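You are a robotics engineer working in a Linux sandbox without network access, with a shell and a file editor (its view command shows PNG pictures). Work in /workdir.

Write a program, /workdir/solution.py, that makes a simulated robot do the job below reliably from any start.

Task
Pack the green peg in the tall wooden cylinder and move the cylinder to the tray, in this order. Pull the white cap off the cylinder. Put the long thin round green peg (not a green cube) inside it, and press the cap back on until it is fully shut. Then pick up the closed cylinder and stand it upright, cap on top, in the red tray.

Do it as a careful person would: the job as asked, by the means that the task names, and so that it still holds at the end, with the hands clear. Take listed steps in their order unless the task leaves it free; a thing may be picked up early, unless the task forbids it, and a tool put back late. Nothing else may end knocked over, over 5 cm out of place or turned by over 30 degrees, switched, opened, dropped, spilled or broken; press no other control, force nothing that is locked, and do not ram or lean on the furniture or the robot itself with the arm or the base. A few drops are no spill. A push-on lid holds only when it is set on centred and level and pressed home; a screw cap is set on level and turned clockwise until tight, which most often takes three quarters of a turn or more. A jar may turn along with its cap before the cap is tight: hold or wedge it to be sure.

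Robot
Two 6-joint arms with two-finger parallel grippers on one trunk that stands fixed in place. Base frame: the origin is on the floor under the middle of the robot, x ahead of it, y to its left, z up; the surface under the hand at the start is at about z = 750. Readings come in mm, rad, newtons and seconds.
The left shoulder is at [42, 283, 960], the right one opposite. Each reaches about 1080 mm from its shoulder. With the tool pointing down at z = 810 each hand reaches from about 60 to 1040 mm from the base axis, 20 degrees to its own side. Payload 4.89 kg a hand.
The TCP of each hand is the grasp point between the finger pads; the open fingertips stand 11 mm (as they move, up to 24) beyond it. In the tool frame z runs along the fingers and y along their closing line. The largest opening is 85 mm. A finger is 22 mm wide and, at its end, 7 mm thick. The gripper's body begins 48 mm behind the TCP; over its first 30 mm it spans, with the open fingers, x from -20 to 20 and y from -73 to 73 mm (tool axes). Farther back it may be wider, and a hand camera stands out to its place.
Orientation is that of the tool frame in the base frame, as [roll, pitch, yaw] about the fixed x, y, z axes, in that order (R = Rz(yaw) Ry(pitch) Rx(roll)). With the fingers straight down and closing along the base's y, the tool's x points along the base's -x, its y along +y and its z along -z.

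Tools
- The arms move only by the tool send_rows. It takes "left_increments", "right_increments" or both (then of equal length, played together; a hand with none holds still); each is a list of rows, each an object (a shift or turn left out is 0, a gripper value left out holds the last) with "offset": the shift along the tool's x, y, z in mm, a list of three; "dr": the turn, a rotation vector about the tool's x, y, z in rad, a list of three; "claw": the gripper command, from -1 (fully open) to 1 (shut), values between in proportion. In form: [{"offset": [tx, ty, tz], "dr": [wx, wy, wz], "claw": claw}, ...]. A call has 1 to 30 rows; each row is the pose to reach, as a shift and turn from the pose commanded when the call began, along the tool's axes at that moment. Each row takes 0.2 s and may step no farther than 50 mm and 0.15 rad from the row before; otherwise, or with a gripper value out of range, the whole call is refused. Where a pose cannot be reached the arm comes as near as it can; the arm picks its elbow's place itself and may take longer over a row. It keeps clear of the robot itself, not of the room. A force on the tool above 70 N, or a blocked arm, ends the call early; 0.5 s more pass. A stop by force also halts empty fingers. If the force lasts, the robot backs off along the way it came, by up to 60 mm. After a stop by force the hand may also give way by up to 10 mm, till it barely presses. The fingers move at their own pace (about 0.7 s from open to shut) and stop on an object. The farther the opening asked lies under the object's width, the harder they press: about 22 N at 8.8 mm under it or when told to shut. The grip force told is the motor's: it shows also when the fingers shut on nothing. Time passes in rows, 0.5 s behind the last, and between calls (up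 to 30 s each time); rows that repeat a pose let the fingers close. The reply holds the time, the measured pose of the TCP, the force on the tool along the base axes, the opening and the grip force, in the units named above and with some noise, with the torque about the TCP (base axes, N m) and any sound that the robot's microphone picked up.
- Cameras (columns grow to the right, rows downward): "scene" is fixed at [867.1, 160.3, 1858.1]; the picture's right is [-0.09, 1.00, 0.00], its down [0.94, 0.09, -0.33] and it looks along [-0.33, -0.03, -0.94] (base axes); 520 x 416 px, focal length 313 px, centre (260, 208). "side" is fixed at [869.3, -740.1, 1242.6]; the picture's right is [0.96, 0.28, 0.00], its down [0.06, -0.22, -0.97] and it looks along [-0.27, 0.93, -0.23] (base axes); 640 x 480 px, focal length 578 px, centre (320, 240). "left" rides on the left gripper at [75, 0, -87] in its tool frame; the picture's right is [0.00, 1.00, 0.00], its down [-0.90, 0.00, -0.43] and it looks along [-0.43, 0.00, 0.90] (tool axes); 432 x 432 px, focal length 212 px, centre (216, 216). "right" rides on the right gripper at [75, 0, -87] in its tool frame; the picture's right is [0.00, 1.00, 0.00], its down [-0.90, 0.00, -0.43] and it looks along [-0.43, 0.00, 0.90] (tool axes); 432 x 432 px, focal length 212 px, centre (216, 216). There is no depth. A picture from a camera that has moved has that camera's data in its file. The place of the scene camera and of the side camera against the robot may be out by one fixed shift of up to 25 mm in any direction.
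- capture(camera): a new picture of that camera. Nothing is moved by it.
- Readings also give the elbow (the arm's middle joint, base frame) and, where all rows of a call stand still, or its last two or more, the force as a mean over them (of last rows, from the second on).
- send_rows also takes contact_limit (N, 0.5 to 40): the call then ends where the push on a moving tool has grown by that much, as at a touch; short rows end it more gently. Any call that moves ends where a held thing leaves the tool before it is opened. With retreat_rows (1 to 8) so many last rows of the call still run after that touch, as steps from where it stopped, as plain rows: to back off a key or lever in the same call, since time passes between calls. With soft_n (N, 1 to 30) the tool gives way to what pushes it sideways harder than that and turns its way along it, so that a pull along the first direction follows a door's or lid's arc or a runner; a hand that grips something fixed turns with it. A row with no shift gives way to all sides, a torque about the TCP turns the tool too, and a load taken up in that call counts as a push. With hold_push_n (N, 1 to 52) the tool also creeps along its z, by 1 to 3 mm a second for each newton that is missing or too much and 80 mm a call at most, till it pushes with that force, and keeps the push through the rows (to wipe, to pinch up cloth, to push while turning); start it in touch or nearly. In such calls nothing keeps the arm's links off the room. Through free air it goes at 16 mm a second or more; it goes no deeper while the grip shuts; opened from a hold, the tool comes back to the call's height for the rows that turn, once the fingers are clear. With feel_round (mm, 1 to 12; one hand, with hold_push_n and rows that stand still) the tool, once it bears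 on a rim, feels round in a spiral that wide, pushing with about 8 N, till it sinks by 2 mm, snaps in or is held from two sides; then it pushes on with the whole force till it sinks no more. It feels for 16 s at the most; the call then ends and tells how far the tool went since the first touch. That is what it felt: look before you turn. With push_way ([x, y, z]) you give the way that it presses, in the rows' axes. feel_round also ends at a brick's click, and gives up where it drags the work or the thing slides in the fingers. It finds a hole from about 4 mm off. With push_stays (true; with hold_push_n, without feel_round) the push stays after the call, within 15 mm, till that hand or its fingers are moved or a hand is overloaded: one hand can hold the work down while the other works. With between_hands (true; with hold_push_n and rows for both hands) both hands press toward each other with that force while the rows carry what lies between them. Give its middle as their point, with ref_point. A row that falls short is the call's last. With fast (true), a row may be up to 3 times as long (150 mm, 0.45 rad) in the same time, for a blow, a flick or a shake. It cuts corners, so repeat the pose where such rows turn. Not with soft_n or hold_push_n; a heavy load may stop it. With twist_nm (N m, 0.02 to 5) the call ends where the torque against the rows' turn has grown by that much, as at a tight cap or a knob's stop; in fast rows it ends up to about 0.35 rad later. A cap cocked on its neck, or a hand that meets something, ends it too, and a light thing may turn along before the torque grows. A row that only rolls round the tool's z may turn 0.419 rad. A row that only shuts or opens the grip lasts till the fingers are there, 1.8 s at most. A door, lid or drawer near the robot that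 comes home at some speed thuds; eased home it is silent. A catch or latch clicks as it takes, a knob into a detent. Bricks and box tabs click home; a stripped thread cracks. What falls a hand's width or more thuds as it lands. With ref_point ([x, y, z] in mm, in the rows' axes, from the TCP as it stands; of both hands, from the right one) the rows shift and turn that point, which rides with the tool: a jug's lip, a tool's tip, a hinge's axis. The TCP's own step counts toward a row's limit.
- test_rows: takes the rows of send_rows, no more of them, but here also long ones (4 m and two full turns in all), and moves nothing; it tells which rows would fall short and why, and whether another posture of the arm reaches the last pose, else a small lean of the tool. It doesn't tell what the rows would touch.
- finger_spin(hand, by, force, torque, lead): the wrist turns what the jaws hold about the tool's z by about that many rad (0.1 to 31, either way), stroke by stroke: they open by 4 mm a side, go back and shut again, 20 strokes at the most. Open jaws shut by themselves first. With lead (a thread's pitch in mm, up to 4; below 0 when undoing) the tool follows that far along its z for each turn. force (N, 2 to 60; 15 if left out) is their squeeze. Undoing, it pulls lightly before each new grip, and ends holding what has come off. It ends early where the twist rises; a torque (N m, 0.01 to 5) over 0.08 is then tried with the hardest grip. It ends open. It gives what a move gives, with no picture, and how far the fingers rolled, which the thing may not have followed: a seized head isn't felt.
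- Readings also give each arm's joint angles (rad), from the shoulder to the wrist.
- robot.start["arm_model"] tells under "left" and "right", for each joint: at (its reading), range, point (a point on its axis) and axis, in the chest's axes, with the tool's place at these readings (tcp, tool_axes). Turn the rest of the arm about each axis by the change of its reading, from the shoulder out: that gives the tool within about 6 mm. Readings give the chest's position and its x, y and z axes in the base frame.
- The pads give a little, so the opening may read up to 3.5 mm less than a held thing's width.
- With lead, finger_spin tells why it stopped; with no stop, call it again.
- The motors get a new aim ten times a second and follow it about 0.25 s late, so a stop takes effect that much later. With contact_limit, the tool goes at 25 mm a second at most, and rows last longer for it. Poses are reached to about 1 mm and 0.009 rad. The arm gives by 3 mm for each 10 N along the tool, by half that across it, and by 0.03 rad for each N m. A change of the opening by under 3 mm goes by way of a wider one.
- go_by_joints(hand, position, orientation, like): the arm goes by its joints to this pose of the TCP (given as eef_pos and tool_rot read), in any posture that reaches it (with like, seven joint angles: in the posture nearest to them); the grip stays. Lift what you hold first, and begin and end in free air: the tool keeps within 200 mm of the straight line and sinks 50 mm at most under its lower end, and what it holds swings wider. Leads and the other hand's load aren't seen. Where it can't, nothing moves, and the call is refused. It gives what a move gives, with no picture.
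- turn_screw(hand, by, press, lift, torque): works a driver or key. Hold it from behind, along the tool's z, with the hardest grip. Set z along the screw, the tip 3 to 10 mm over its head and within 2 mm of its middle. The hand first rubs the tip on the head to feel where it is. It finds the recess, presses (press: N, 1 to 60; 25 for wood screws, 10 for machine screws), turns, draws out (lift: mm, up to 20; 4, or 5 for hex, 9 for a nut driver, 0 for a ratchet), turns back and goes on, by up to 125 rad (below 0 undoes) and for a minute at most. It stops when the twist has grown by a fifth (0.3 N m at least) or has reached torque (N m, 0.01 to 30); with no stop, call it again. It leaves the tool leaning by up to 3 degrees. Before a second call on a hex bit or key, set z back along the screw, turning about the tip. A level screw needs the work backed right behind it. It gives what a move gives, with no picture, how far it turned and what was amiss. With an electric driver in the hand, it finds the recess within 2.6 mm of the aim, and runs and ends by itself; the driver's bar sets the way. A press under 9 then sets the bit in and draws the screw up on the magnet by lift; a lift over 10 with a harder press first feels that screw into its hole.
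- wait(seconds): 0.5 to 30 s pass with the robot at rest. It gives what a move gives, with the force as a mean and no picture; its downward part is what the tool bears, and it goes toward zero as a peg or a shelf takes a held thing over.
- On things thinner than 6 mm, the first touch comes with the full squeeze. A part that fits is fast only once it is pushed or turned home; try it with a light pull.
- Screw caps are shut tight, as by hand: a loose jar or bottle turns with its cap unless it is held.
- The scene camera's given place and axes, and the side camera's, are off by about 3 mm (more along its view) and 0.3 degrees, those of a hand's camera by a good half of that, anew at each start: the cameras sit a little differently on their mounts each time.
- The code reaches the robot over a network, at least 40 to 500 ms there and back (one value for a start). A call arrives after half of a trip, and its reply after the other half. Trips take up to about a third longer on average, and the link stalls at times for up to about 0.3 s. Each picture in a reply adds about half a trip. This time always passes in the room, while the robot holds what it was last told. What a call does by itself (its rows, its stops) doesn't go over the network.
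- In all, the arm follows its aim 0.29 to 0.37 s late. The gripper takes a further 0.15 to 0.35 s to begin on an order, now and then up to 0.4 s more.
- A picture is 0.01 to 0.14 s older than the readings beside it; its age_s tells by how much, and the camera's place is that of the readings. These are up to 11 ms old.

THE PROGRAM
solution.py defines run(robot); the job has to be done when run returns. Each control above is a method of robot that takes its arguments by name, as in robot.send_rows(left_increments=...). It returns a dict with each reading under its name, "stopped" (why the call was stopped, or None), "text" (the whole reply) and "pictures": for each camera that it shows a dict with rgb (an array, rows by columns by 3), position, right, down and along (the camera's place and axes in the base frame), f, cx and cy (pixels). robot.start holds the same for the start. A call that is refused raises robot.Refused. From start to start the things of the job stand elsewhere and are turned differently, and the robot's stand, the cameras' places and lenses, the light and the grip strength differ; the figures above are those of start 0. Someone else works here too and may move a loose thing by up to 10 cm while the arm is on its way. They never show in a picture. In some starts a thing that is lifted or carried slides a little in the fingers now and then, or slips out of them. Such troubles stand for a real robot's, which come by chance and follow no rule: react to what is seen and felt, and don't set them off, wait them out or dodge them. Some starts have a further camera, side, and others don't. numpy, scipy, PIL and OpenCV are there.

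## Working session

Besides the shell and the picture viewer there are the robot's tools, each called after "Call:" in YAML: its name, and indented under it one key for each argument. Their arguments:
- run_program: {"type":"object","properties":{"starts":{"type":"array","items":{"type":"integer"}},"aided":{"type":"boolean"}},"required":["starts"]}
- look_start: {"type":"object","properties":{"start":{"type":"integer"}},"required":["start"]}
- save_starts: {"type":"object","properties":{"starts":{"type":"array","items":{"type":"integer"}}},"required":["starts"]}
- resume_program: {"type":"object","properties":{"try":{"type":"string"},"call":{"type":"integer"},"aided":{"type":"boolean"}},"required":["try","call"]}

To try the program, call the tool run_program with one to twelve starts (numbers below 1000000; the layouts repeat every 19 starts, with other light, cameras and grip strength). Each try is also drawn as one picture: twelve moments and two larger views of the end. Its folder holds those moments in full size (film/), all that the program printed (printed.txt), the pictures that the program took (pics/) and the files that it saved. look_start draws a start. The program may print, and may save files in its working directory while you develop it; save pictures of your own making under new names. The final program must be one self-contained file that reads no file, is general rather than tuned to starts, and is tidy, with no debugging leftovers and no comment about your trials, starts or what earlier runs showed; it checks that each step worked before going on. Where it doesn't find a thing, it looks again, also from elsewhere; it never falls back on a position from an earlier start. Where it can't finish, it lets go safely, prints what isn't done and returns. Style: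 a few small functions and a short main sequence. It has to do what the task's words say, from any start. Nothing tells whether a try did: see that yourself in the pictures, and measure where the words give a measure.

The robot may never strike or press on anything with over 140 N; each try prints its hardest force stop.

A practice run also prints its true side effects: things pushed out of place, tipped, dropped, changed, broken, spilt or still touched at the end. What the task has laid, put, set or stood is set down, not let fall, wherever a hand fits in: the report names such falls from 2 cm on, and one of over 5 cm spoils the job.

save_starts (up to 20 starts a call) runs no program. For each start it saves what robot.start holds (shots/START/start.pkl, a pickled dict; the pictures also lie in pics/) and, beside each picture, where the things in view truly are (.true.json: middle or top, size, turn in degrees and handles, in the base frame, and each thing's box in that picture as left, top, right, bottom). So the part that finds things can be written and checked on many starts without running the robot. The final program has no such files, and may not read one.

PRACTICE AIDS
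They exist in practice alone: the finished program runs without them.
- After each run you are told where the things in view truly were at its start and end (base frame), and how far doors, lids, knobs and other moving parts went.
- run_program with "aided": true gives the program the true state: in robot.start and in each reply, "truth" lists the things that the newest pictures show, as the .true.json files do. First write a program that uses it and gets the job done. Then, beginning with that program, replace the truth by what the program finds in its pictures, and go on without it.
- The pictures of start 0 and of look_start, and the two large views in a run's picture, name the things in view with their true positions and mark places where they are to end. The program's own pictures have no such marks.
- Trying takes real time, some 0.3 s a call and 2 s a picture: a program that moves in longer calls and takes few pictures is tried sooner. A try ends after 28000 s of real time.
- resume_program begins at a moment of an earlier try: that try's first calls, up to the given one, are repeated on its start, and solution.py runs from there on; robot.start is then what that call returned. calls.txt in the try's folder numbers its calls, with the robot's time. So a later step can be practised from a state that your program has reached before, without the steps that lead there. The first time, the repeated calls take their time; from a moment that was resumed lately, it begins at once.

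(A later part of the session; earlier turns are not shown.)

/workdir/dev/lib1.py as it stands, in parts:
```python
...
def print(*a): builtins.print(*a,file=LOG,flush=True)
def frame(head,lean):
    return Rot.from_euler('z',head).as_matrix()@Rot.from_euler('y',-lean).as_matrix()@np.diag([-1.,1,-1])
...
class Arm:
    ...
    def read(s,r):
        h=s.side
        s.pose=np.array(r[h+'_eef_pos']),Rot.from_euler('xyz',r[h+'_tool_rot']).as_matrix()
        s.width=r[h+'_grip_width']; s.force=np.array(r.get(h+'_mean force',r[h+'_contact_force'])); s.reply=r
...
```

```bash
cd /workdir/runs; for d in 005_start14 005_start21; do grep -v "tray red\|thin peg" $d/log.txt | sed 's/\["stopped in row \([0-9]*\).*as far along as the tool got"/[STOP/' | cut -c1-330 | awk '/=====/{n++} n<2 || !/fix/' | grep -v "T wooden"; done
```

```text
      T white cylinder cap [700.0, -53.0, 977.0] 0 -74.0
   3.2 l  [ 523.    37.2 1099.6] err [ 1.9  0.8 -0.4] 0.003 F [-0.1 -0.1  0.6] w 85.2 0.1 []
   5.6 l  [626.9 -17.  902.1] err [-1.5  0.2  2.1] 0.003 F [ 0.5 -0.3 -0.4] w 85.2 0.0 []
   7.7 l  [697.9 -51.9 899.9] err [ 0.6 -0.2 -0.1] 0.009 F [ 0.2 -0.3 -0.1] w 85.2 0.1 []
   9.1 l fix [696.8 -51.9 899.7] err [-0.5 -0.2 -0.3] 0.004 F [-0.1 -0.1 -0.1] w 85.2 0.0 []
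  10.6 l fix [696.8 -51.9 899.7] err [-0.5 -0.2 -0.3] 0.005 F [-0.1 -0.1 -0.1] w 85.2 0.0 []
  12.6 l grip cyl [696.8 -51.8 899.8] err [0.  0.1 0.1] 0.000 F [-0.1 -0.  -0. ] w 51.0 41.7 []
  15.7 r  [ 699.7  -51.6 1081.8] err [-0.3  1.4  1.8] 0.005 F [0.6 0.5 0.2] w 85.1 0.1 []
  17.9 r  [701.  -52.8 984.3] err [ 1.   0.2 -2.7] 0.004 F [ 0.2 -0.1 -0.6] w 85.1 0.0 []
  19.4 r fix [699.9 -53.5 987.2] err [-0.1 -0.5  0.2] 0.004 F [-0.1  0.3 -0.2] w 85.1 0.0 []
  20.8 r fix [700.  -53.4 987.2] err [ 0.  -0.4  0.2] 0.005 F [0.1 0.1 0.2] w 85.1 0.0 []
  23.1 r grip cap [700.1 -53.3 987.4] err [0.1 0.1 0.2] 0.002 F [-0.3 -0.5  0. ] w 52.7 41.8 []
===== (0, 0) 4
  26.7 r pull [ 700.2  -53.7 1023.1] err [ 0.1 -0.4 -0.3] 0.000 F [-0.2 -0.1  0. ] w 52.7 41.3 ['heard: pop']
  28.1 r fix [ 699.   -53.5 1020.1] err [-1.1 -0.2  0.7] 0.000 F [ 0.2  0.2 -0.3] w 52.7 41.2 []
  29.6 r fix [ 700.1  -53.5 1018.9] err [ 0.  -0.2 -0.5] 0.000 F [ 0.2 -0.1 -0.1] w 52.7 41.3 []
  31.1 r fix [ 700.4  -52.5 1019.9] err [0.3 0.8 0.5] 0.000 F [ 0.1  0.4 -0.2] w 52.7 41.2 []
  33.7 r down [700.3 -53.8 999.5] err [-0.1 -1.3 -0.4] 0.000 F [0.1 0.2 0. ] w 52.7 41.5 []
  37.7 r press [700.5 -53.1 987.3] err [  0.2   0.7 -12.2] 0.004 F [-2.8 -1.5 17.7] w 52.7 41.3 ['heard: snap']
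   rel seat [ 0.4  0.2 -0.1] L [697.1, -51.4, 899.6] [2.2, 1.5, -1.8]
      T white cylinder cap [701.0, -53.0, 977.0] 0 -75.0
===== (1, 0) 4
  41.9 r pull [ 699.7  -53.6 1012.4] err [ -0.4  -0.3 -11. ] 0.001 F [ 0.1  0.1 -0.6] w 52.7 41.0 ['heard: pop']
  48.9 r down [ 700.9  -54.2 1001. ] err [ 0.  -0.6  1.2] 0.000 F [ 0.   0.  -0.1] w 52.7 41.6 []
  53.0 r press [700.8 -53.6 987.3] err [ -0.1   0.6 -13.7] 0.006 F [-2.8 -0.9 17.4] w 52.7 41.4 ['heard: snap']
   rel seat [ 0.7 -0.3 -0.1] L [697.3, -52.0, 899.7] [3.0, 0.5, -2.2]
      T white cylinder cap [701.0, -54.0, 977.0] 0 -75.0
===== (0, 1.5) 4
  57.2 r pull [ 699.9  -53.4 1011.9] err [ -0.2  -0.1 -11.5] 0.007 F [-0.2  0.2 -0. ] w 52.7 40.7 ['heard: pop']
  63.4 r down [ 699.9  -51.9 1010.3] err [-0.2  0.  10.7] 0.000 F [-0.1  0.3  0.3] w 52.7 41.1 [STOP]
  70.8 r feel [701.2 -53.8 987.6] err [  1.3  -1.9 -22.7] 0.005 F [-1.  -0.5  7.5] w 52.7 41.2 ['the right tool went since the first touch: [1.3, -1.8, -22.6]', 'heard: snap', 'stopped in row 2 (right hand): it sank and bears again, or is held from two sides; the commanded pose is now the measured one']
  74.8 r press [701.2 -53.6 987.4] err [ 0.   0.2 -0.2] 0.004 F [-3.6 -0.9 20.2] w 52.5 41.1 []
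   rel seat [ 1.1 -0.3  0. ] L [697.5, -51.8, 899.9] [2.2, 0.4, -1.9]
      T white cylinder cap [701.0, -54.0, 977.0] 0 -75.0
===== (-2.5, 0) 4
  79.0 r pull [ 700.8  -53.7 1012. ] err [  0.7  -0.4 -11.4] 0.006 F [0.  0.1 0.2] w 52.5 41.1 ['heard: pop']
  85.1 r down [ 696.9  -53.8 1010.3] err [-0.5 -0.8 11.1] 0.000 F [-0.2  0.5 -0.3] w 52.5 41.1 [STOP]
  92.5 r feel [701.5 -53.6 987.5] err [  4.6   0.2 -22.8] 0.014 F [-0.2  0.4  7.3] w 52.5 40.5 ['the right tool went since the first touch: [4.2, -0.2, -22.5]', 'heard: snap', 'stopped in row 2 (right hand): it sank and bears again, or is held from two sides; the commanded pose is now the measured one']
  96.6 r press [701.4 -53.4 987.3] err [-0.1  0.2 -0.2] 0.005 F [-2.8 -0.9 20.2] w 52.5 41.2 []
   rel seat [ 1.3 -0.1 -0.1] L [697.6, -51.7, 899.9] [2.2, 0.6, -2.8]
      T white cylinder cap [701.0, -53.0, 977.0] 0 -75.0
===== (2, -3) 6
 100.8 r pull [ 700.5  -53.6 1011.8] err [  0.4  -0.3 -11.6] 0.006 F [-0.1  0.2 -0. ] w 52.5 40.9 ['heard: pop']
 106.9 r down [ 700.7  -55.9 1010.4] err [-1.   0.4  9.9] 0.000 F [0.2 0.  1.3] w 52.5 41.0 [STOP]
 113.5 r feel [701.7 -52.9 987.4] err [  1.   3. -23.] 0.006 F [-0.3 -0.5  7.2] w 52.5 41.2 ['the right tool went since the first touch: [1.2, 2.7, -22.7]', 'heard: snap', 'stopped in row 2 (right hand): it sank and bears again, or is held from two sides; the commanded pose is now the measured one']
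 117.5 r press [702.1 -52.6 987.3] err [ 0.4  0.3 -0.1] 0.001 F [-4.3 -1.4 20.3] w 52.5 41.1 []
   rel seat [ 2.   0.7 -0.1] L [698.1, -51.0, 899.9] [2.4, 1.3, -0.9]
      T white cylinder cap [702.0, -53.0, 977.0] 0 -76.0
===== (-4, 4) 8
 121.7 r pull [ 700.5  -53.7 1011.9] err [  0.4  -0.4 -11.5] 0.004 F [-0.1  0.2 -0.1] w 52.5 40.5 ['heard: pop']
 127.9 r down [ 696.1  -49.9 1010.4] err [ 0.   0.  10.9] 0.000 F [ 0.  -1.4  0.7] w 52.5 40.7 [STOP]
 144.9 r feel [701.1 -53.  987.5] err [  5.   -3.1 -22.9] 0.011 F [-0.5 -0.4  7.8] w 52.5 40.8 ['the right tool went since the first touch: [5.2, -3.3, -22.7]', 'heard: snap', 'stopped in row 2 (right hand): it sank and bears again, or is held from two sides; the commanded pose is now the measured one']
 148.9 r press [701.2 -52.7 987.3] err [ 0.1  0.3 -0.2] 0.004 F [-2.2 -1.6 20.5] w 52.5 40.7 []
   rel seat [ 1.1  0.6 -0.1] L [697.7, -51.2, 899.8] [2.0, -0.1, -1.7]
      T white cylinder cap [701.0, -53.0, 977.0] 0 -76.0
===== (7, 3) 10
 153.1 r pull [ 701.1  -53.9 1012.3] err [  1.   -0.6 -11.1] 0.008 F [-0.2 -0.1  0.3] w 52.5 40.7 ['heard: pop']
 159.3 r down [ 706.5  -50.3 1010.2] err [-0.9  0.  11. ] 0.000 F [0.7 0.4 0. ] w 52.5 40.8 [STOP]
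 172.3 r feel [701.3 -52.2 987.4] err [ -5.2  -1.9 -22.8] 0.005 F [-0.3  0.   7.7] w 52.5 40.7 ['the right tool went since the first touch: [-4.8, -2.0, -22.7]', 'heard: snap', 'stopped in row 2 (right hand): it sank and bears again, or is held from two sides; the commanded pose is now the measured one']
 176.3 r press [701.3 -52.2 987.3] err [ 0.   0.  -0.1] 0.004 F [-3.4 -1.8 20.2] w 52.5 40.2 []
   rel seat [ 1.2  1.1 -0.1] L [697.6, -50.8, 899.9] [2.0, 0.9, -1.9]
      T white cylinder cap [701.0, -52.0, 977.0] 0 -76.0
 179.1 r  [702.4 -52.3 987.4] err [ 1.1 -0.1  0.1] 0.000 F [-0.2 -0.2  0.2] w 85.1 0.0 []
 181.0 r  [ 701.6  -51.8 1055.1] err [ -0.8   0.5 -12.3] 0.000 F [-0.2 -0.   0.2] w 85.1 0.0 []
 182.8 l  [697.5 -50.9 900.1] err [0.7 0.9 0.3] 0.008 F [0.1 0.1 0.1] w 84.8 0.0 []
 184.5 l  [626.6 -14.9 901.3] err [0.7 0.2 1.2] 0.000 F [-0.5  0.8 -0.1] w 84.8 0.1 []
   3.2 l  [ 560.2   32.  1100.5] err [1.6 2.6 0.5] 0.006 F [ 0.2 -0.1  0.7] w 85.3 0.1 []
   5.8 l  [665.5 -24.4 900.8] err [-1.3 -1.9  0.8] 0.007 F [ 0.4 -0.4 -0. ] w 85.3 0.1 []
   8.0 l  [735.3 -56.7 898.5] err [-1.  -1.  -1.5] 0.005 F [ 0.8 -0.2  0. ] w 85.3 0.0 []
   9.7 l fix [737.2 -55.4 900.7] err [0.9 0.3 0.7] 0.006 F [-0.  -0.1 -0. ] w 85.3 0.0 []
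  11.3 l fix [737.2 -55.6 899.4] err [ 0.9  0.1 -0.6] 0.007 F [-0.3  0.1 -0.2] w 85.3 0.1 []
  13.5 l grip cyl [737.1 -55.6 899.5] err [-0.1  0.   0.1] 0.001 F [ 0.1 -0.4  0.2] w 50.4 34.5 []
  17.1 r  [ 739.9  -57.3 1077.9] err [ 0.9 -0.3 -2.1] 0.002 F [0.9 0.1 0.2] w 85.2 0.0 []
  19.6 r  [737.8 -56.8 988.5] err [-1.2  0.2  1.5] 0.002 F [ 0.1 -0.1 -0.4] w 85.2 0.1 []
  21.2 r fix [738.7 -57.9 987.6] err [-0.3 -0.9  0.6] 0.010 F [-0.  -0.3  0.1] w 85.2 0.1 []
  22.8 r fix [739.8 -56.9 986.4] err [ 0.8  0.1 -0.6] 0.002 F [ 0.2 -0.1 -0.1] w 85.2 0.1 []
  24.9 r grip cap [739.6 -56.6 986.4] err [-0.2  0.3  0. ] 0.002 F [-0.   0.1  0.9] w 52.2 34.5 []
===== (0, 0) 4
  28.7 r pull [ 740.3  -55.9 1023.1] err [0.7 0.7 0.7] 0.000 F [-0.4 -0.  -0.4] w 52.2 34.9 ['heard: pop']
  30.3 r fix [ 738.6  -57.2 1019.2] err [-1.  -0.6  0.8] 0.000 F [ 0.2 -0.  -0.1] w 52.2 35.2 []
  31.9 r fix [ 739.4  -56.  1018. ] err [-0.2  0.6 -0.4] 0.000 F [-0.  -0.  -0.1] w 52.2 34.5 []
  33.4 r fix [ 739.5  -57.  1018.2] err [-0.1 -0.4 -0.2] 0.000 F [-0.1 -0.  -0.5] w 52.2 34.5 []
  36.2 r down [739.8 -57.1 998.4] err [ 0.3 -0.1  0.2] 0.000 F [-0.   0.2  0.4] w 52.2 34.4 []
  40.4 r press [740.5 -56.8 991.9] err [ 0.7  0.3 -6.5] 0.008 F [-0.3 -0.6 18.6] w 52.2 35.3 ['heard: snap']
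   rel seat [ 0.9 -0.2  5.5] L [738.0, -56.1, 894.2] [-0.3, 0.2, -22.8]
      T white cylinder cap [740.0, -57.0, 982.0] 0 25.0
===== (1, 0) 4
  44.5 r pull [ 738.5  -55.  1010.8] err [ -1.1   1.6 -11.6] 0.007 F [ 1.2 -1.2 -1. ] w 52.2 35.0 ['heard: pop']
  52.2 r down [741.1 -57.4 999.5] err [-0.1  0.1  0.2] 0.000 F [-0.4  0.3 -0.1] w 52.2 35.2 []
  56.4 r press [741.7 -56.8 991.9] err [ 0.6  0.6 -7.6] 0.008 F [-1.7 -0.6 18.1] w 52.2 34.3 ['heard: snap']
   rel seat [ 2.1 -0.2  5.5] L [738.2, -56.2, 894.2] [1.6, 0.5, -22.5]
      T white cylinder cap [742.0, -57.0, 982.0] 0 25.0
===== (0, 1.5) 4
  60.5 r pull [ 739.6  -56.  1011.7] err [  0.    0.6 -10.7] 0.012 F [-0.2 -0.1  0.3] w 52.2 34.6 ['heard: pop']
  68.0 r down [739.  -56.3 998. ] err [-0.9 -1.   0.2] 0.001 F [ 1.4 -0.   0.7] w 52.2 35.1 []
  72.2 r press [740.5 -56.7 991.8] err [ 1.5 -0.4 -6.2] 0.009 F [ 1.3 -1.3 18.6] w 52.2 34.9 ['heard: snap']
   rel seat [ 0.9 -0.1  5.4] L [737.6, -55.5, 894.5] [-1.8, 1.7, -22.6]
      T white cylinder cap [740.0, -57.0, 982.0] 0 25.0
===== (-2.5, 0) 4
  76.3 r pull [ 738.6  -56.8 1007.1] err [ -1.   -0.2 -15.3] 0.010 F [ 3.7 -1.  -7.2] w 52.2 34.4 []
  82.4 r down [ 738.   -56.2 1018.8] err [ 1.2  0.1 19.7] 0.002 F [ 1.1 -0.9  2.9] w 52.2 34.2 [STOP]
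  98.8 r feel [741.4 -57.3 992.7] err [  3.4  -1.1 -26.1] 0.058 F [ 0.3 -1.3  7.5] w 52.2 34.7 ['the right tool went since the first touch: [3.4, -0.8, -24.5]', 'heard: snap', 'stopped in row 2 (right hand): it sank and bears again, or is held from two sides; the commanded pose is now the measured one']
 103.0 r press [742.  -57.3 986.2] err [ 0.6  0.  -6.5] 0.003 F [-0.2 -1.1 18.9] w 52.2 34.2 []
   rel seat [ 2.4 -0.7 -0.2] L [738.8, -56.2, 889.2] [0.0, 1.1, -19.7]
      T white cylinder cap [741.0, -57.0, 977.0] 0 22.0
===== (2, -3) 6
 107.5 r pull [ 738.6  -56.3 1010.6] err [ -1.    0.3 -11.8] 0.008 F [ 1.  -0.4 -0.5] w 52.2 35.2 ['heard: pop']
 114.1 r down [ 742.6  -60.1 1012.6] err [ 0.2  0.1 14.5] 0.000 F [ 0.2  0.2 -0.4] w 52.2 34.3 [STOP]
 131.9 r feel [739.3 -56.4 987.3] err [ -3.3   3.7 -25.3] 0.032 F [-0.2 -0.3  8.6] w 52.2 34.9 ['the right tool went since the first touch: [-2.8, 3.8, -22.3]', 'heard: snap', 'stopped in row 2 (right hand): it sank and bears again, or is held from two sides; the commanded pose is now the measured one']
 136.1 r press [740.  -56.4 986.1] err [ 0.7  0.  -1.2] 0.005 F [ 0.7 -2.8 19.9] w 52.2 35.0 []
   rel seat [ 0.4  0.2 -0.3] L [738.2, -55.4, 889.7] [0.1, 3.1, -4.1]
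      T white cylinder cap [740.0, -56.0, 977.0] 0 26.0
===== (-4, 4) 8
 140.6 r pull [ 740.   -56.9 1010.5] err [  0.4  -0.3 -11.9] 0.020 F [ 0.1  0.  -0.2] w 52.2 34.0 ['heard: pop']
 147.3 r down [ 734.9  -51.9 1009.1] err [-0.6 -0.2 10.9] 0.002 F [-0.5 -0.2  0.3] w 52.2 34.9 [STOP]
 164.8 r feel [740.1 -56.4 986.1] err [  5.2  -4.5 -23. ] 0.017 F [-0.5 -0.4  7.7] w 52.2 34.5 ['the right tool went since the first touch: [5.1, -4.2, -22.8]', 'heard: snap', 'stopped in row 2 (right hand): it sank and bears again, or is held from two sides; the commanded pose is now the measured one']
 169.0 r press [741.  -56.5 985.8] err [ 0.9 -0.1 -0.3] 0.005 F [-2.2 -1.1 20.3] w 52.2 34.6 []
   rel seat [ 1.4  0.1 -0.6] L [738.7, -55.7, 889.7] [3.0, 0.7, -0.6]
      T white cylinder cap [741.0, -56.0, 977.0] 0 26.0
===== (7, 3) 10
 173.5 r pull [ 738.8  -57.4 1010.7] err [ -0.8  -0.8 -11.7] 0.006 F [-0.1 -0.1  0.3] w 52.2 34.6 ['heard: pop']
 180.3 r down [ 745.9  -54.  1008.6] err [0.  0.1 9.6] 0.000 F [-0.4  1.1  1.6] w 52.2 34.6 [STOP]
 199.4 r feel [740.9 -56.5 986. ] err [ -5.   -2.5 -22.6] 0.050 F [-1.2  1.4  7.8] w 52.2 34.3 ['the right tool went since the first touch: [-5.0, -2.5, -22.6]', 'heard: snap', 'stopped in row 2 (right hand): it sank and bears again, or is held from two sides; the commanded pose is now the measured one']
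 203.7 r press [741.1 -56.3 985.8] err [ 0.2  0.2 -0.2] 0.006 F [-2.1 -1.7 20.1] w 52.2 34.8 []
   rel seat [ 1.5  0.3 -0.6] L [738.2, -55.5, 889.4] [2.5, 2.0, -3.6]
      T white cylinder cap [741.0, -56.0, 977.0] 0 22.0
 206.8 r  [741.7 -56.4 985.3] err [ 0.6 -0.1 -0.5] 0.000 F [-0.3 -0.2  0.5] w 85.1 0.0 []
 208.7 r  [ 741.2  -58.3 1053.6] err [ -0.5  -1.9 -11.7] 0.006 F [-0.3 -0.4  0.7] w 85.1 0.2 []
 210.9 l  [738.2 -55.7 889.5] err [  1.1  -0.1 -10. ] 0.019 F [-0.1 -0.1  0.2] w 85.3 0.0 []
 212.9 l  [666.6 -20.5 886.7] err [ 0.6  0.7 -2.8] 0.002 F [-0.7  0.2  0.1] w 85.3 0.0 []
```

```bash
cd /workdir/dev; cat > col.py <<'EOF'
import pickle,json,glob,numpy as np,cv2
def white(rgb):
    px=rgb.reshape(-1,3)[::7]; hi=px.max(1)
    px=px[(hi-px.min(1)<0.25*hi)&(hi>50)]
    return np.median(px[px.sum(1)>=np.median(px.sum(1))],axis=0)
def proj(p,P):
    d=P-p['position'];z=d@p['along']
    return np.c_[p['cx']+p['f']*(d@p['right'])/z,p['cy']+p['f']*(d@p['down'])/z]
for i in range(19):
    s=pickle.load(open(f'../shots/{i}/start.pkl','rb'))
    T={t['name']:t for f in glob.glob(f'../shots/{i}/pics/*.true.json') for t in json.load(open(f))['things']}
    for c in ['left','right'][i%2:i%2+1]:
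        p=s['pictures'][c];rgb=p['rgb'].astype(np.float32);w=white(rgb);n=rgb/w
        out=[]
        cy=np.array(T['wooden cylinder']['centre']);pg=np.array(T['thin peg']['centre']);tr=np.array(T['tray red']['top'])
        for P in [cy+[0,0,-85],pg,tr,tr+[0,64,20]]:
            u,v=(proj(p,P[None])[0]-.5).round().astype(int); x=n[v,u]
            out.append('%.2f %.2f %.2f'%(x[0],x[1]/x[0],x[2]/x[0]))
        print(i,c[0],w,' | '.join(out))
EOF
python3 col.py; python3 -c "
from PIL import Image
a=Image.open('/workdir/runs/004_start15/pics/034_left.png').crop((130,100,400,330)).resize((1080,920),Image.LANCZOS);a.save('/workdir/my/a.png')"
```

```text
0 l [196. 186. 173.] 0.59 0.80 0.51 | 0.32 1.47 1.20 | 0.93 0.45 0.42 | 0.82 0.46 0.44
1 r [178. 173. 160.] 0.69 0.83 0.54 | 0.32 1.62 1.31 | 0.86 0.38 0.34 | 0.66 0.30 0.25
2 l [190. 197. 194.] 0.64 0.79 0.51 | 0.32 1.53 1.27 | 0.94 0.46 0.45 | 0.76 0.42 0.40
3 r [186. 179. 172.] 0.27 0.90 0.74 | 0.31 1.55 1.27 | 0.80 0.34 0.31 | 0.63 0.28 0.26
4 l [165. 160. 162.] 0.57 0.81 0.54 | 0.24 1.69 1.38 | 0.92 0.40 0.39 | 0.79 0.45 0.44
5 r [178. 181. 183.] 0.63 0.81 0.54 | 0.32 1.52 1.26 | 0.92 0.42 0.41 | 0.59 0.27 0.25
6 l [173. 166. 167.] 0.66 0.80 0.49 | 0.28 1.67 1.36 | 0.88 0.38 0.37 | 0.73 0.42 0.40
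7 r [182. 185. 187.] 0.71 0.82 0.54 | 0.30 1.56 1.29 | 0.83 0.36 0.35 | 0.63 0.27 0.24
8 l [186. 184. 188.] 0.60 0.77 0.51 | 0.30 1.57 1.31 | 0.82 0.37 0.34 | 0.77 0.42 0.40
9 r [197. 196. 185.] 0.22 0.98 0.97 | 0.29 1.58 1.30 | 0.88 0.38 0.35 | 0.63 0.28 0.23
10 l [207. 200. 195.] 0.60 0.81 0.53 | 0.31 1.61 1.32 | 0.92 0.42 0.39 | 0.74 0.45 0.44
11 r [185. 171. 165.] 0.63 0.82 0.54 | 0.26 1.48 1.21 | 0.85 0.38 0.36 | 0.58 0.28 0.24
12 l [221. 215. 209.] 0.58 0.79 0.50 | 0.31 1.60 1.29 | 0.94 0.43 0.41 | 0.77 0.47 0.46
13 r [160. 161. 153.] 0.66 0.82 0.54 | 0.31 1.46 1.20 | 0.88 0.42 0.40 | 0.59 0.26 0.23
14 l [168. 175. 176.] 0.55 0.76 0.48 | 0.30 1.63 1.34 | 0.90 0.43 0.41 | 0.74 0.46 0.44
15 r [200. 195. 188.] 0.62 0.81 0.52 | 0.32 1.49 1.26 | 0.92 0.44 0.42 | 0.73 0.44 0.41
16 l [189. 191. 189.] 0.69 0.82 0.53 | 0.24 1.61 1.31 | 0.90 0.42 0.40 | 0.74 0.43 0.41
17 r [226. 212. 200.] 0.67 0.81 0.54 | 0.31 1.61 1.32 | 0.86 0.38 0.36 | 0.61 0.28 0.23
18 l [180. 182. 180.] 0.63 0.81 0.53 | 0.32 1.55 1.29 | 0.94 0.47 0.45 | 0.84 0.49 0.48
```

View /workdir/my/a.png

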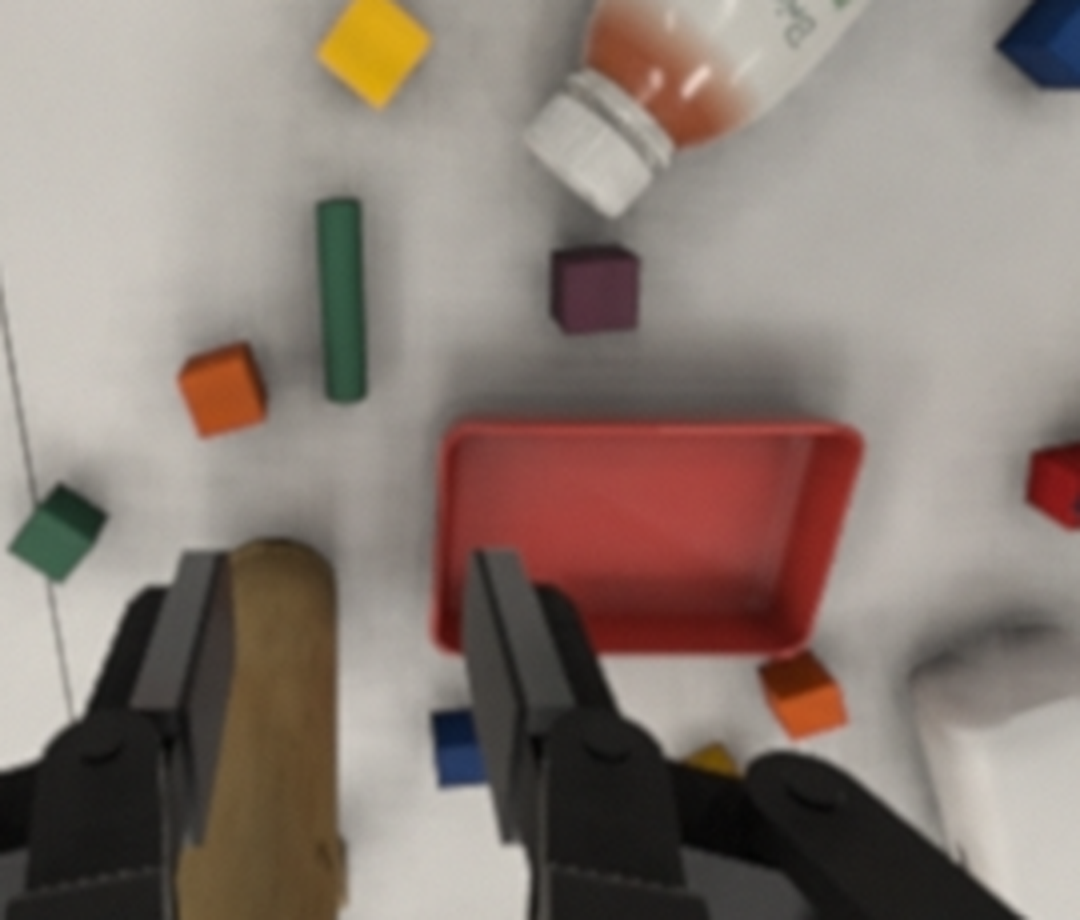

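```bash
cd /workdir/dev; cat > p1_vision.py <<'EOF'
"""Pack the green peg in the wooden tube, press the cap on, and stand the tube in the red tray.

The left hand handles the tube and the peg, the right hand the cap. Lengths are in mm, in the base frame.
"""
import cv2
import numpy as np
from scipy.spatial.transform import Rotation

TABLE = 750.0
TUBE_RADIUS = 26.0
SHOULDER, MOUTH, CAP_TOP = 213.0, 236.0, 240.0      # heights over the tube's foot
PEG_SIZE = (70.0, 16.0)
TRAY_SIZE = (140.0, 92.0)

GRIP_HEIGHT = 148.0         # of the side grip, over the tube's foot
GRIP_LEAN = 1.13            # of the side grip, from straight down
GRIP_SHORT = 3.0            # the TCP stays this far before the tube's axis
CARRY_GAP = 65.0            # under the carried tube
TRAVEL_Z = TABLE + 340.0    # the fingers pass over the standing tube
CAP_REACH = 800.0           # from an arm's base, for work on the cap from above
PEG_ROOM = 110.0            # between peg and tube, for a hand that picks the peg up
OPEN = 85.0

UP = np.array([0.0, 0.0, 1.0])
CELL = 2.0
PLAN = np.stack(np.meshgrid(np.arange(300, 1200, CELL), np.arange(-600, 600, CELL), indexing="ij"), -1)


class Setback(Exception):
    """A step did not work out."""


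def require(condition, trouble):
    if not condition:
        raise Setback(trouble)


def way(heading):
    return np.array([np.cos(heading), np.sin(heading), 0.0])


def at(place, z):
    """The point (or points) over a place, at height z."""
    place = np.asarray(place, float)[..., :2]
    return np.concatenate([place, np.full(place.shape[:-1] + (1,), float(z))], -1)


def apart(a, b):
    """Horizontal distance."""
    return np.linalg.norm(np.asarray(a)[..., :2] - np.asarray(b)[..., :2], axis=-1)


# ---------------------------------------------------------------- seeing

class View:
    """A picture, white-balanced on its grey surfaces, with its camera's geometry and colour masks."""

    def __init__(self, picture):
        self.eye = np.array(picture["position"], float)
        self.axes = np.array([picture["right"], picture["down"], picture["along"]], float)
        self.focal, self.centre = picture["f"], np.array([picture["cx"], picture["cy"]]) - 0.5
        rgb = cv2.GaussianBlur(np.asarray(picture["rgb"], np.float32), (0, 0), 0.6)
        grey = rgb[(np.ptp(rgb, axis=2) < 0.25 * rgb.max(2)) & (rgb.max(2) > 40)]
        self.rgb = rgb / np.median(grey[grey.sum(1) >= np.median(grey.sum(1))], axis=0)
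        r, g, b = cv2.split(self.rgb)
        self.light, chroma = (r + g + b) / 3, np.ptp(self.rgb, axis=2)
        self.warmth = r - b
        self.wood = (r > 0.14) & (g > 0.64 * r) & (g < 0.9 * r) & (b > 0.27 * r) & (b < 0.66 * r)
        self.green = (g > 0.08) & (g > 1.25 * r) & (g > 1.07 * b)
        self.red = (r > 0.2) & (g < 0.64 * r) & (b > 0.68 * g) & (b < 1.15 * g)
        self.robot = (self.light < 0.4) & (chroma < 0.06)
        smooth = cv2.GaussianBlur(self.light, (0, 0), 0.8)
        self.edge = np.hypot(*np.gradient(smooth))
        self.bare = (self.light > 0.62) & (chroma < 0.1) & (self.edge < 0.025)

    def sample(self, image, points):
        """Values of an image where these points show; zero outside the picture."""
        local = (points - self.eye) @ self.axes.T
        pixels = self.centre + self.focal * local[..., :2] / np.maximum(local[..., 2:], 1e-3)
        pixels = np.clip(pixels, -9, 9999).astype(np.float32)
        return cv2.remap(image.astype(np.float32), pixels, None, cv2.INTER_LINEAR)

    def bearing(self, place):
        """Level unit vectors from the camera toward a place, and across that line."""
        toward = at(place, 0) - at(self.eye, 0)
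        toward /= np.linalg.norm(toward, axis=-1, keepdims=True) + 1e-9
        return toward, np.cross(UP, toward)


def tube_fit(view, places, foot=TABLE):
    """How well a view shows an upright wooden tube at each of a grid of places (1 at best)."""
    toward, across = view.bearing(places)
    evidence = np.where(view.wood, 1.0, np.where(view.robot, 0.0, -1.0))
    axis = [at(places, foot + z) for z in np.linspace(8, SHOULDER - 8, 8)]
    inside = [view.sample(evidence, p + s * across) for p in axis for s in (-18, 0, 18)]
    beside = [view.sample(view.wood, p + s * across) for p in axis for s in (-34, 34)]
    toe = view.sample(evidence, at(places, foot + 4) - 20 * toward)
    before = view.sample(view.wood, at(places, foot) - 36 * toward)
    return 0.9 * np.mean(inside, 0) + 0.1 * toe - 0.7 * np.mean(beside, 0) - 0.15 * before


def find_tube(views, near=None, foot=TABLE):
    """The place of the standing tube, or None."""
    places = PLAN[::3, ::3]
    fit = np.mean([tube_fit(view, places, foot) for view in views], 0)
    if near is not None:
        fit[apart(places, near) > 160] = -1
    return places.reshape(-1, 2)[fit.argmax()] if fit.max() > 0.5 else None


def measure_tube(view, place, low, high):
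    """The tube's axis between two heights, from the two sides of its outline in a close view."""
    sideways = np.arange(-45, 45.1, 0.25)
    for _ in range(2):
        toward, across = view.bearing(place)
        sheet = at(place, 0) + np.linspace(low, high, 25)[:, None, None] * UP + sideways[:, None] * across
        seen = view.sample(view.wood, sheet)[:, len(sideways) // 2] > 0.5
        require(seen.sum() >= 5, "the tube is hidden")
        slope = np.gradient(np.median(view.sample(view.warmth, sheet)[seen], axis=0))
        sides = []
        for sign in (-1, 1):
            rise = np.where(sign * sideways > 12, -sign * slope, 0)
            peak = np.maximum(rise - 0.5 * rise.max(), 0) * (abs(sideways - sideways[rise.argmax()]) < 4)
            require(peak.any(), "the tube's outline is unclear")
            sides.append(np.arctan2(np.average(sideways, weights=peak), apart(place, view.eye)))
        middle, distance = np.mean(sides), TUBE_RADIUS / np.sin((sides[1] - sides[0]) / 2)
        place = (view.eye + distance * (np.cos(middle) * toward + np.sin(middle) * across))[:2]
    return place


def within(offsets, heading, size, margin=0.0):
    """Which offsets lie in a rectangle of this size and heading."""
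    along, across = offsets @ way(heading)[:2], offsets @ way(heading + np.pi / 2)[:2]
    return (abs(along) <= size[0] / 2 + margin) & (abs(across) <= size[1] / 2 + margin)


def find_flat(view, mask, z, size, least):
    """Place and heading of a lone rectangular patch of a colour, lying at height z, or None."""
    plan = view.sample(mask, at(PLAN, z))
    span = CELL * np.arange(-(np.hypot(*size) // (2 * CELL) + 8), np.hypot(*size) // (2 * CELL) + 9)
    offsets = np.stack(np.meshgrid(span, span, indexing="ij"), -1)
    best = (least, None, None)
    for heading in np.arange(0, np.pi, np.pi / 24):
        core = within(offsets, heading, size, -2)
        ring = within(offsets, heading, size, 12) & ~within(offsets, heading, size, 4)
        fit = cv2.filter2D(plan, -1, (core / core.sum() - 2 * ring / ring.sum()).astype(np.float32))
        if fit.max() > best[0]:
            best = (fit.max(), PLAN.reshape(-1, 2)[fit.argmax()], heading)
    if best[1] is None:
        return None
    patch = PLAN[(plan > 0.5) & within(PLAN - best[1], best[2], size, 8)]
    middle, sides, turn = cv2.minAreaRect(patch.astype(np.float32))
    spread = np.linalg.eigh(np.cov(patch.T))[1][:, 1]
    heading = np.radians(turn + 90 * (sides[0] < sides[1])) if size[1] > 40 else np.arctan2(spread[1], spread[0])
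    return np.array(middle), heading


def find_peg(view):
    return find_flat(view, view.green, TABLE + PEG_SIZE[1] / 2, PEG_SIZE, 0.72)


def find_tray(view):
    return find_flat(view, view.red, TABLE + 18, TRAY_SIZE, 0.6)


def clearance(view, z=TABLE):
    """For each cell of the plan, how far the table round it is seen to be bare."""
    bare = view.sample(view.bare, at(PLAN, z)) > 0.5
    return CELL * cv2.distanceTransform(bare.astype(np.uint8), cv2.DIST_L2, 5)
EOF
cat > t1.py <<'EOF'
exec(open('p1_vision.py').read())
import pickle,json,glob,time
from PIL import Image
np.set_printoptions(precision=1,suppress=True)
for i in range(19):
    s=pickle.load(open(f'../shots/{i}/start.pkl','rb'))
    T={t['name']:t for f in glob.glob(f'../shots/{i}/pics/*.true.json') for t in json.load(open(f))['things']}
    cy=np.array(T['wooden cylinder']['centre'][:2]);pg=np.array(T['thin peg']['centre'][:2]);tr=np.array(T['tray red']['top'][:2])
    V={c:View(p) for c,p in s['pictures'].items()}
    out=[];t0=time.time()
    for c in V:
        f=tube_fit(V[c],PLAN[::3,::3]);p=PLAN[::3,::3].reshape(-1,2)[f.argmax()]
        far=f[apart(PLAN[::3,::3],cy)>120].max()
        a,b=find_peg(V[c]),find_tray(V[c])
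        out.append(f"{c[:2]} %.2f/%.2f %3.0f p%s t%s"%(f.max(),far,apart(p,cy),'--' if a is None else '%2.0f'%apart(a[0],pg),'--' if b is None else '%2.0f'%apart(b[0],tr)))
    print(i,' | '.join(out),'%.1f'%(time.time()-t0))
EOF
python3 t1.py
```

```text
0 sc 0.00/0.00 492 p216 t 9 | ri 0.73/0.17   5 p 2 t 3 | le 0.77/0.31  16 p 4 t 4 | si 0.82/0.56  33 p173 t-- 4.3
1 sc 0.47/0.00  16 p16 t15 | ri 0.79/0.35   4 p 0 t 4 | le 0.89/0.40   4 p 4 t 3 | si 0.67/0.49  57 p127 t-- 3.2
2 sc 0.10/0.10 593 p12 t13 | ri 0.59/0.11   6 p 2 t 8 | le 0.75/0.00   6 p 2 t 2 | si 0.77/0.17  17 p25 t17 2.8
3 sc 0.10/0.10 514 p22 t23 | ri 0.20/0.10   4 p 1 t 5 | le 0.73/0.30   3 p 2 t 3 | si 0.77/0.40  10 p 6 t-- 2.7
4 sc 0.09/0.09 136 p 3 t 7 | ri 0.14/0.14 541 p 1 t 7 | le 0.77/0.65   7 p 2 t 5 | si 0.77/0.25  23 p14 t-- 2.6
5 sc 0.06/0.06 376 p16 t15 | ri 0.69/0.18  22 p583 t 4 | le 0.77/0.23  10 p 4 t 8 | si 0.77/0.62  31 p472 t21 2.7
6 sc 0.28/0.10  21 p13 t15 | ri 0.55/0.25  11 p699 t 4 | le 0.77/0.26   6 p 2 t 6 | si 0.67/0.45  33 p124 t-- 2.9
7 sc 0.43/0.00  21 p14 t14 | ri 0.73/0.27   4 p 1 t 2 | le 0.84/0.45  17 p 2 t 5 | si 0.77/0.37  10 p 4 t-- 2.9
8 sc 0.60/0.00  28 p 1 t 6 | ri 0.70/0.07   3 p697 t 1 | le 0.55/0.40  11 p 2 t 4 | si 0.77/0.40  11 p487 t-- 2.6
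9 sc 0.00/0.00 236 p13 t15 | ri 0.07/0.07 367 p 2 t 9 | le 0.77/0.33  16 p 1 t 4 | si 0.55/0.28  30 p131 t-- 2.9
10 sc 0.01/0.01 199 p13 t13 | ri 0.77/0.14   5 p 2 t 5 | le 0.77/0.30  24 p 2 t 6 | si 0.45/0.32  21 p28 t-- 2.9
11 sc 0.50/0.13  45 p18 t18 | ri 0.75/0.21   9 p706 t-- | le 0.77/0.36  15 p 4 t 9 | si 0.77/0.70  36 p29 t-- 2.8
12 sc 0.41/0.01  38 p16 t14 | ri 0.13/0.13 410 p 2 t 2 | le 0.77/0.34  14 p 1 t 4 | si 0.73/0.29   5 p194 t-- 2.5
13 sc 0.17/0.00  29 p15 t17 | ri 0.79/0.39  21 p 3 t 2 | le 0.88/0.51  10 p 3 t 4 | si 0.79/0.35  55 p26 t-- 2.6
14 sc 0.58/0.39  36 p16 t16 | ri 0.61/0.12   9 p 2 t 6 | le 0.62/0.10   2 p 1 t 3 | si 0.77/0.42  42 p39 t-- 2.6
15 sc 0.46/0.00  27 p 7 t 9 | ri 0.77/0.36  13 p588 t11 | le 0.76/0.39  19 p-- t 5 | si 0.79/0.22  35 p17 t15 2.6
16 sc 0.45/0.00  31 p18 t20 | ri 0.73/0.26   9 p581 t 4 | le 0.84/0.38   5 p 6 t 4 | si 0.71/0.22  33 p223 t 6 2.5
17 sc 0.51/0.10   9 p14 t14 | ri 0.77/0.11  10 p 3 t 5 | le 0.53/0.47  10 p 3 t 2 | si 0.69/0.40  35 p22 t-- 3.2
18 sc 0.07/0.07 170 p 8 t 8 | ri 0.77/0.18  12 p 3 t 1 | le 0.75/0.28   6 p 3 t 1 | si 0.83/0.40  13 p201 t-- 2.5
```

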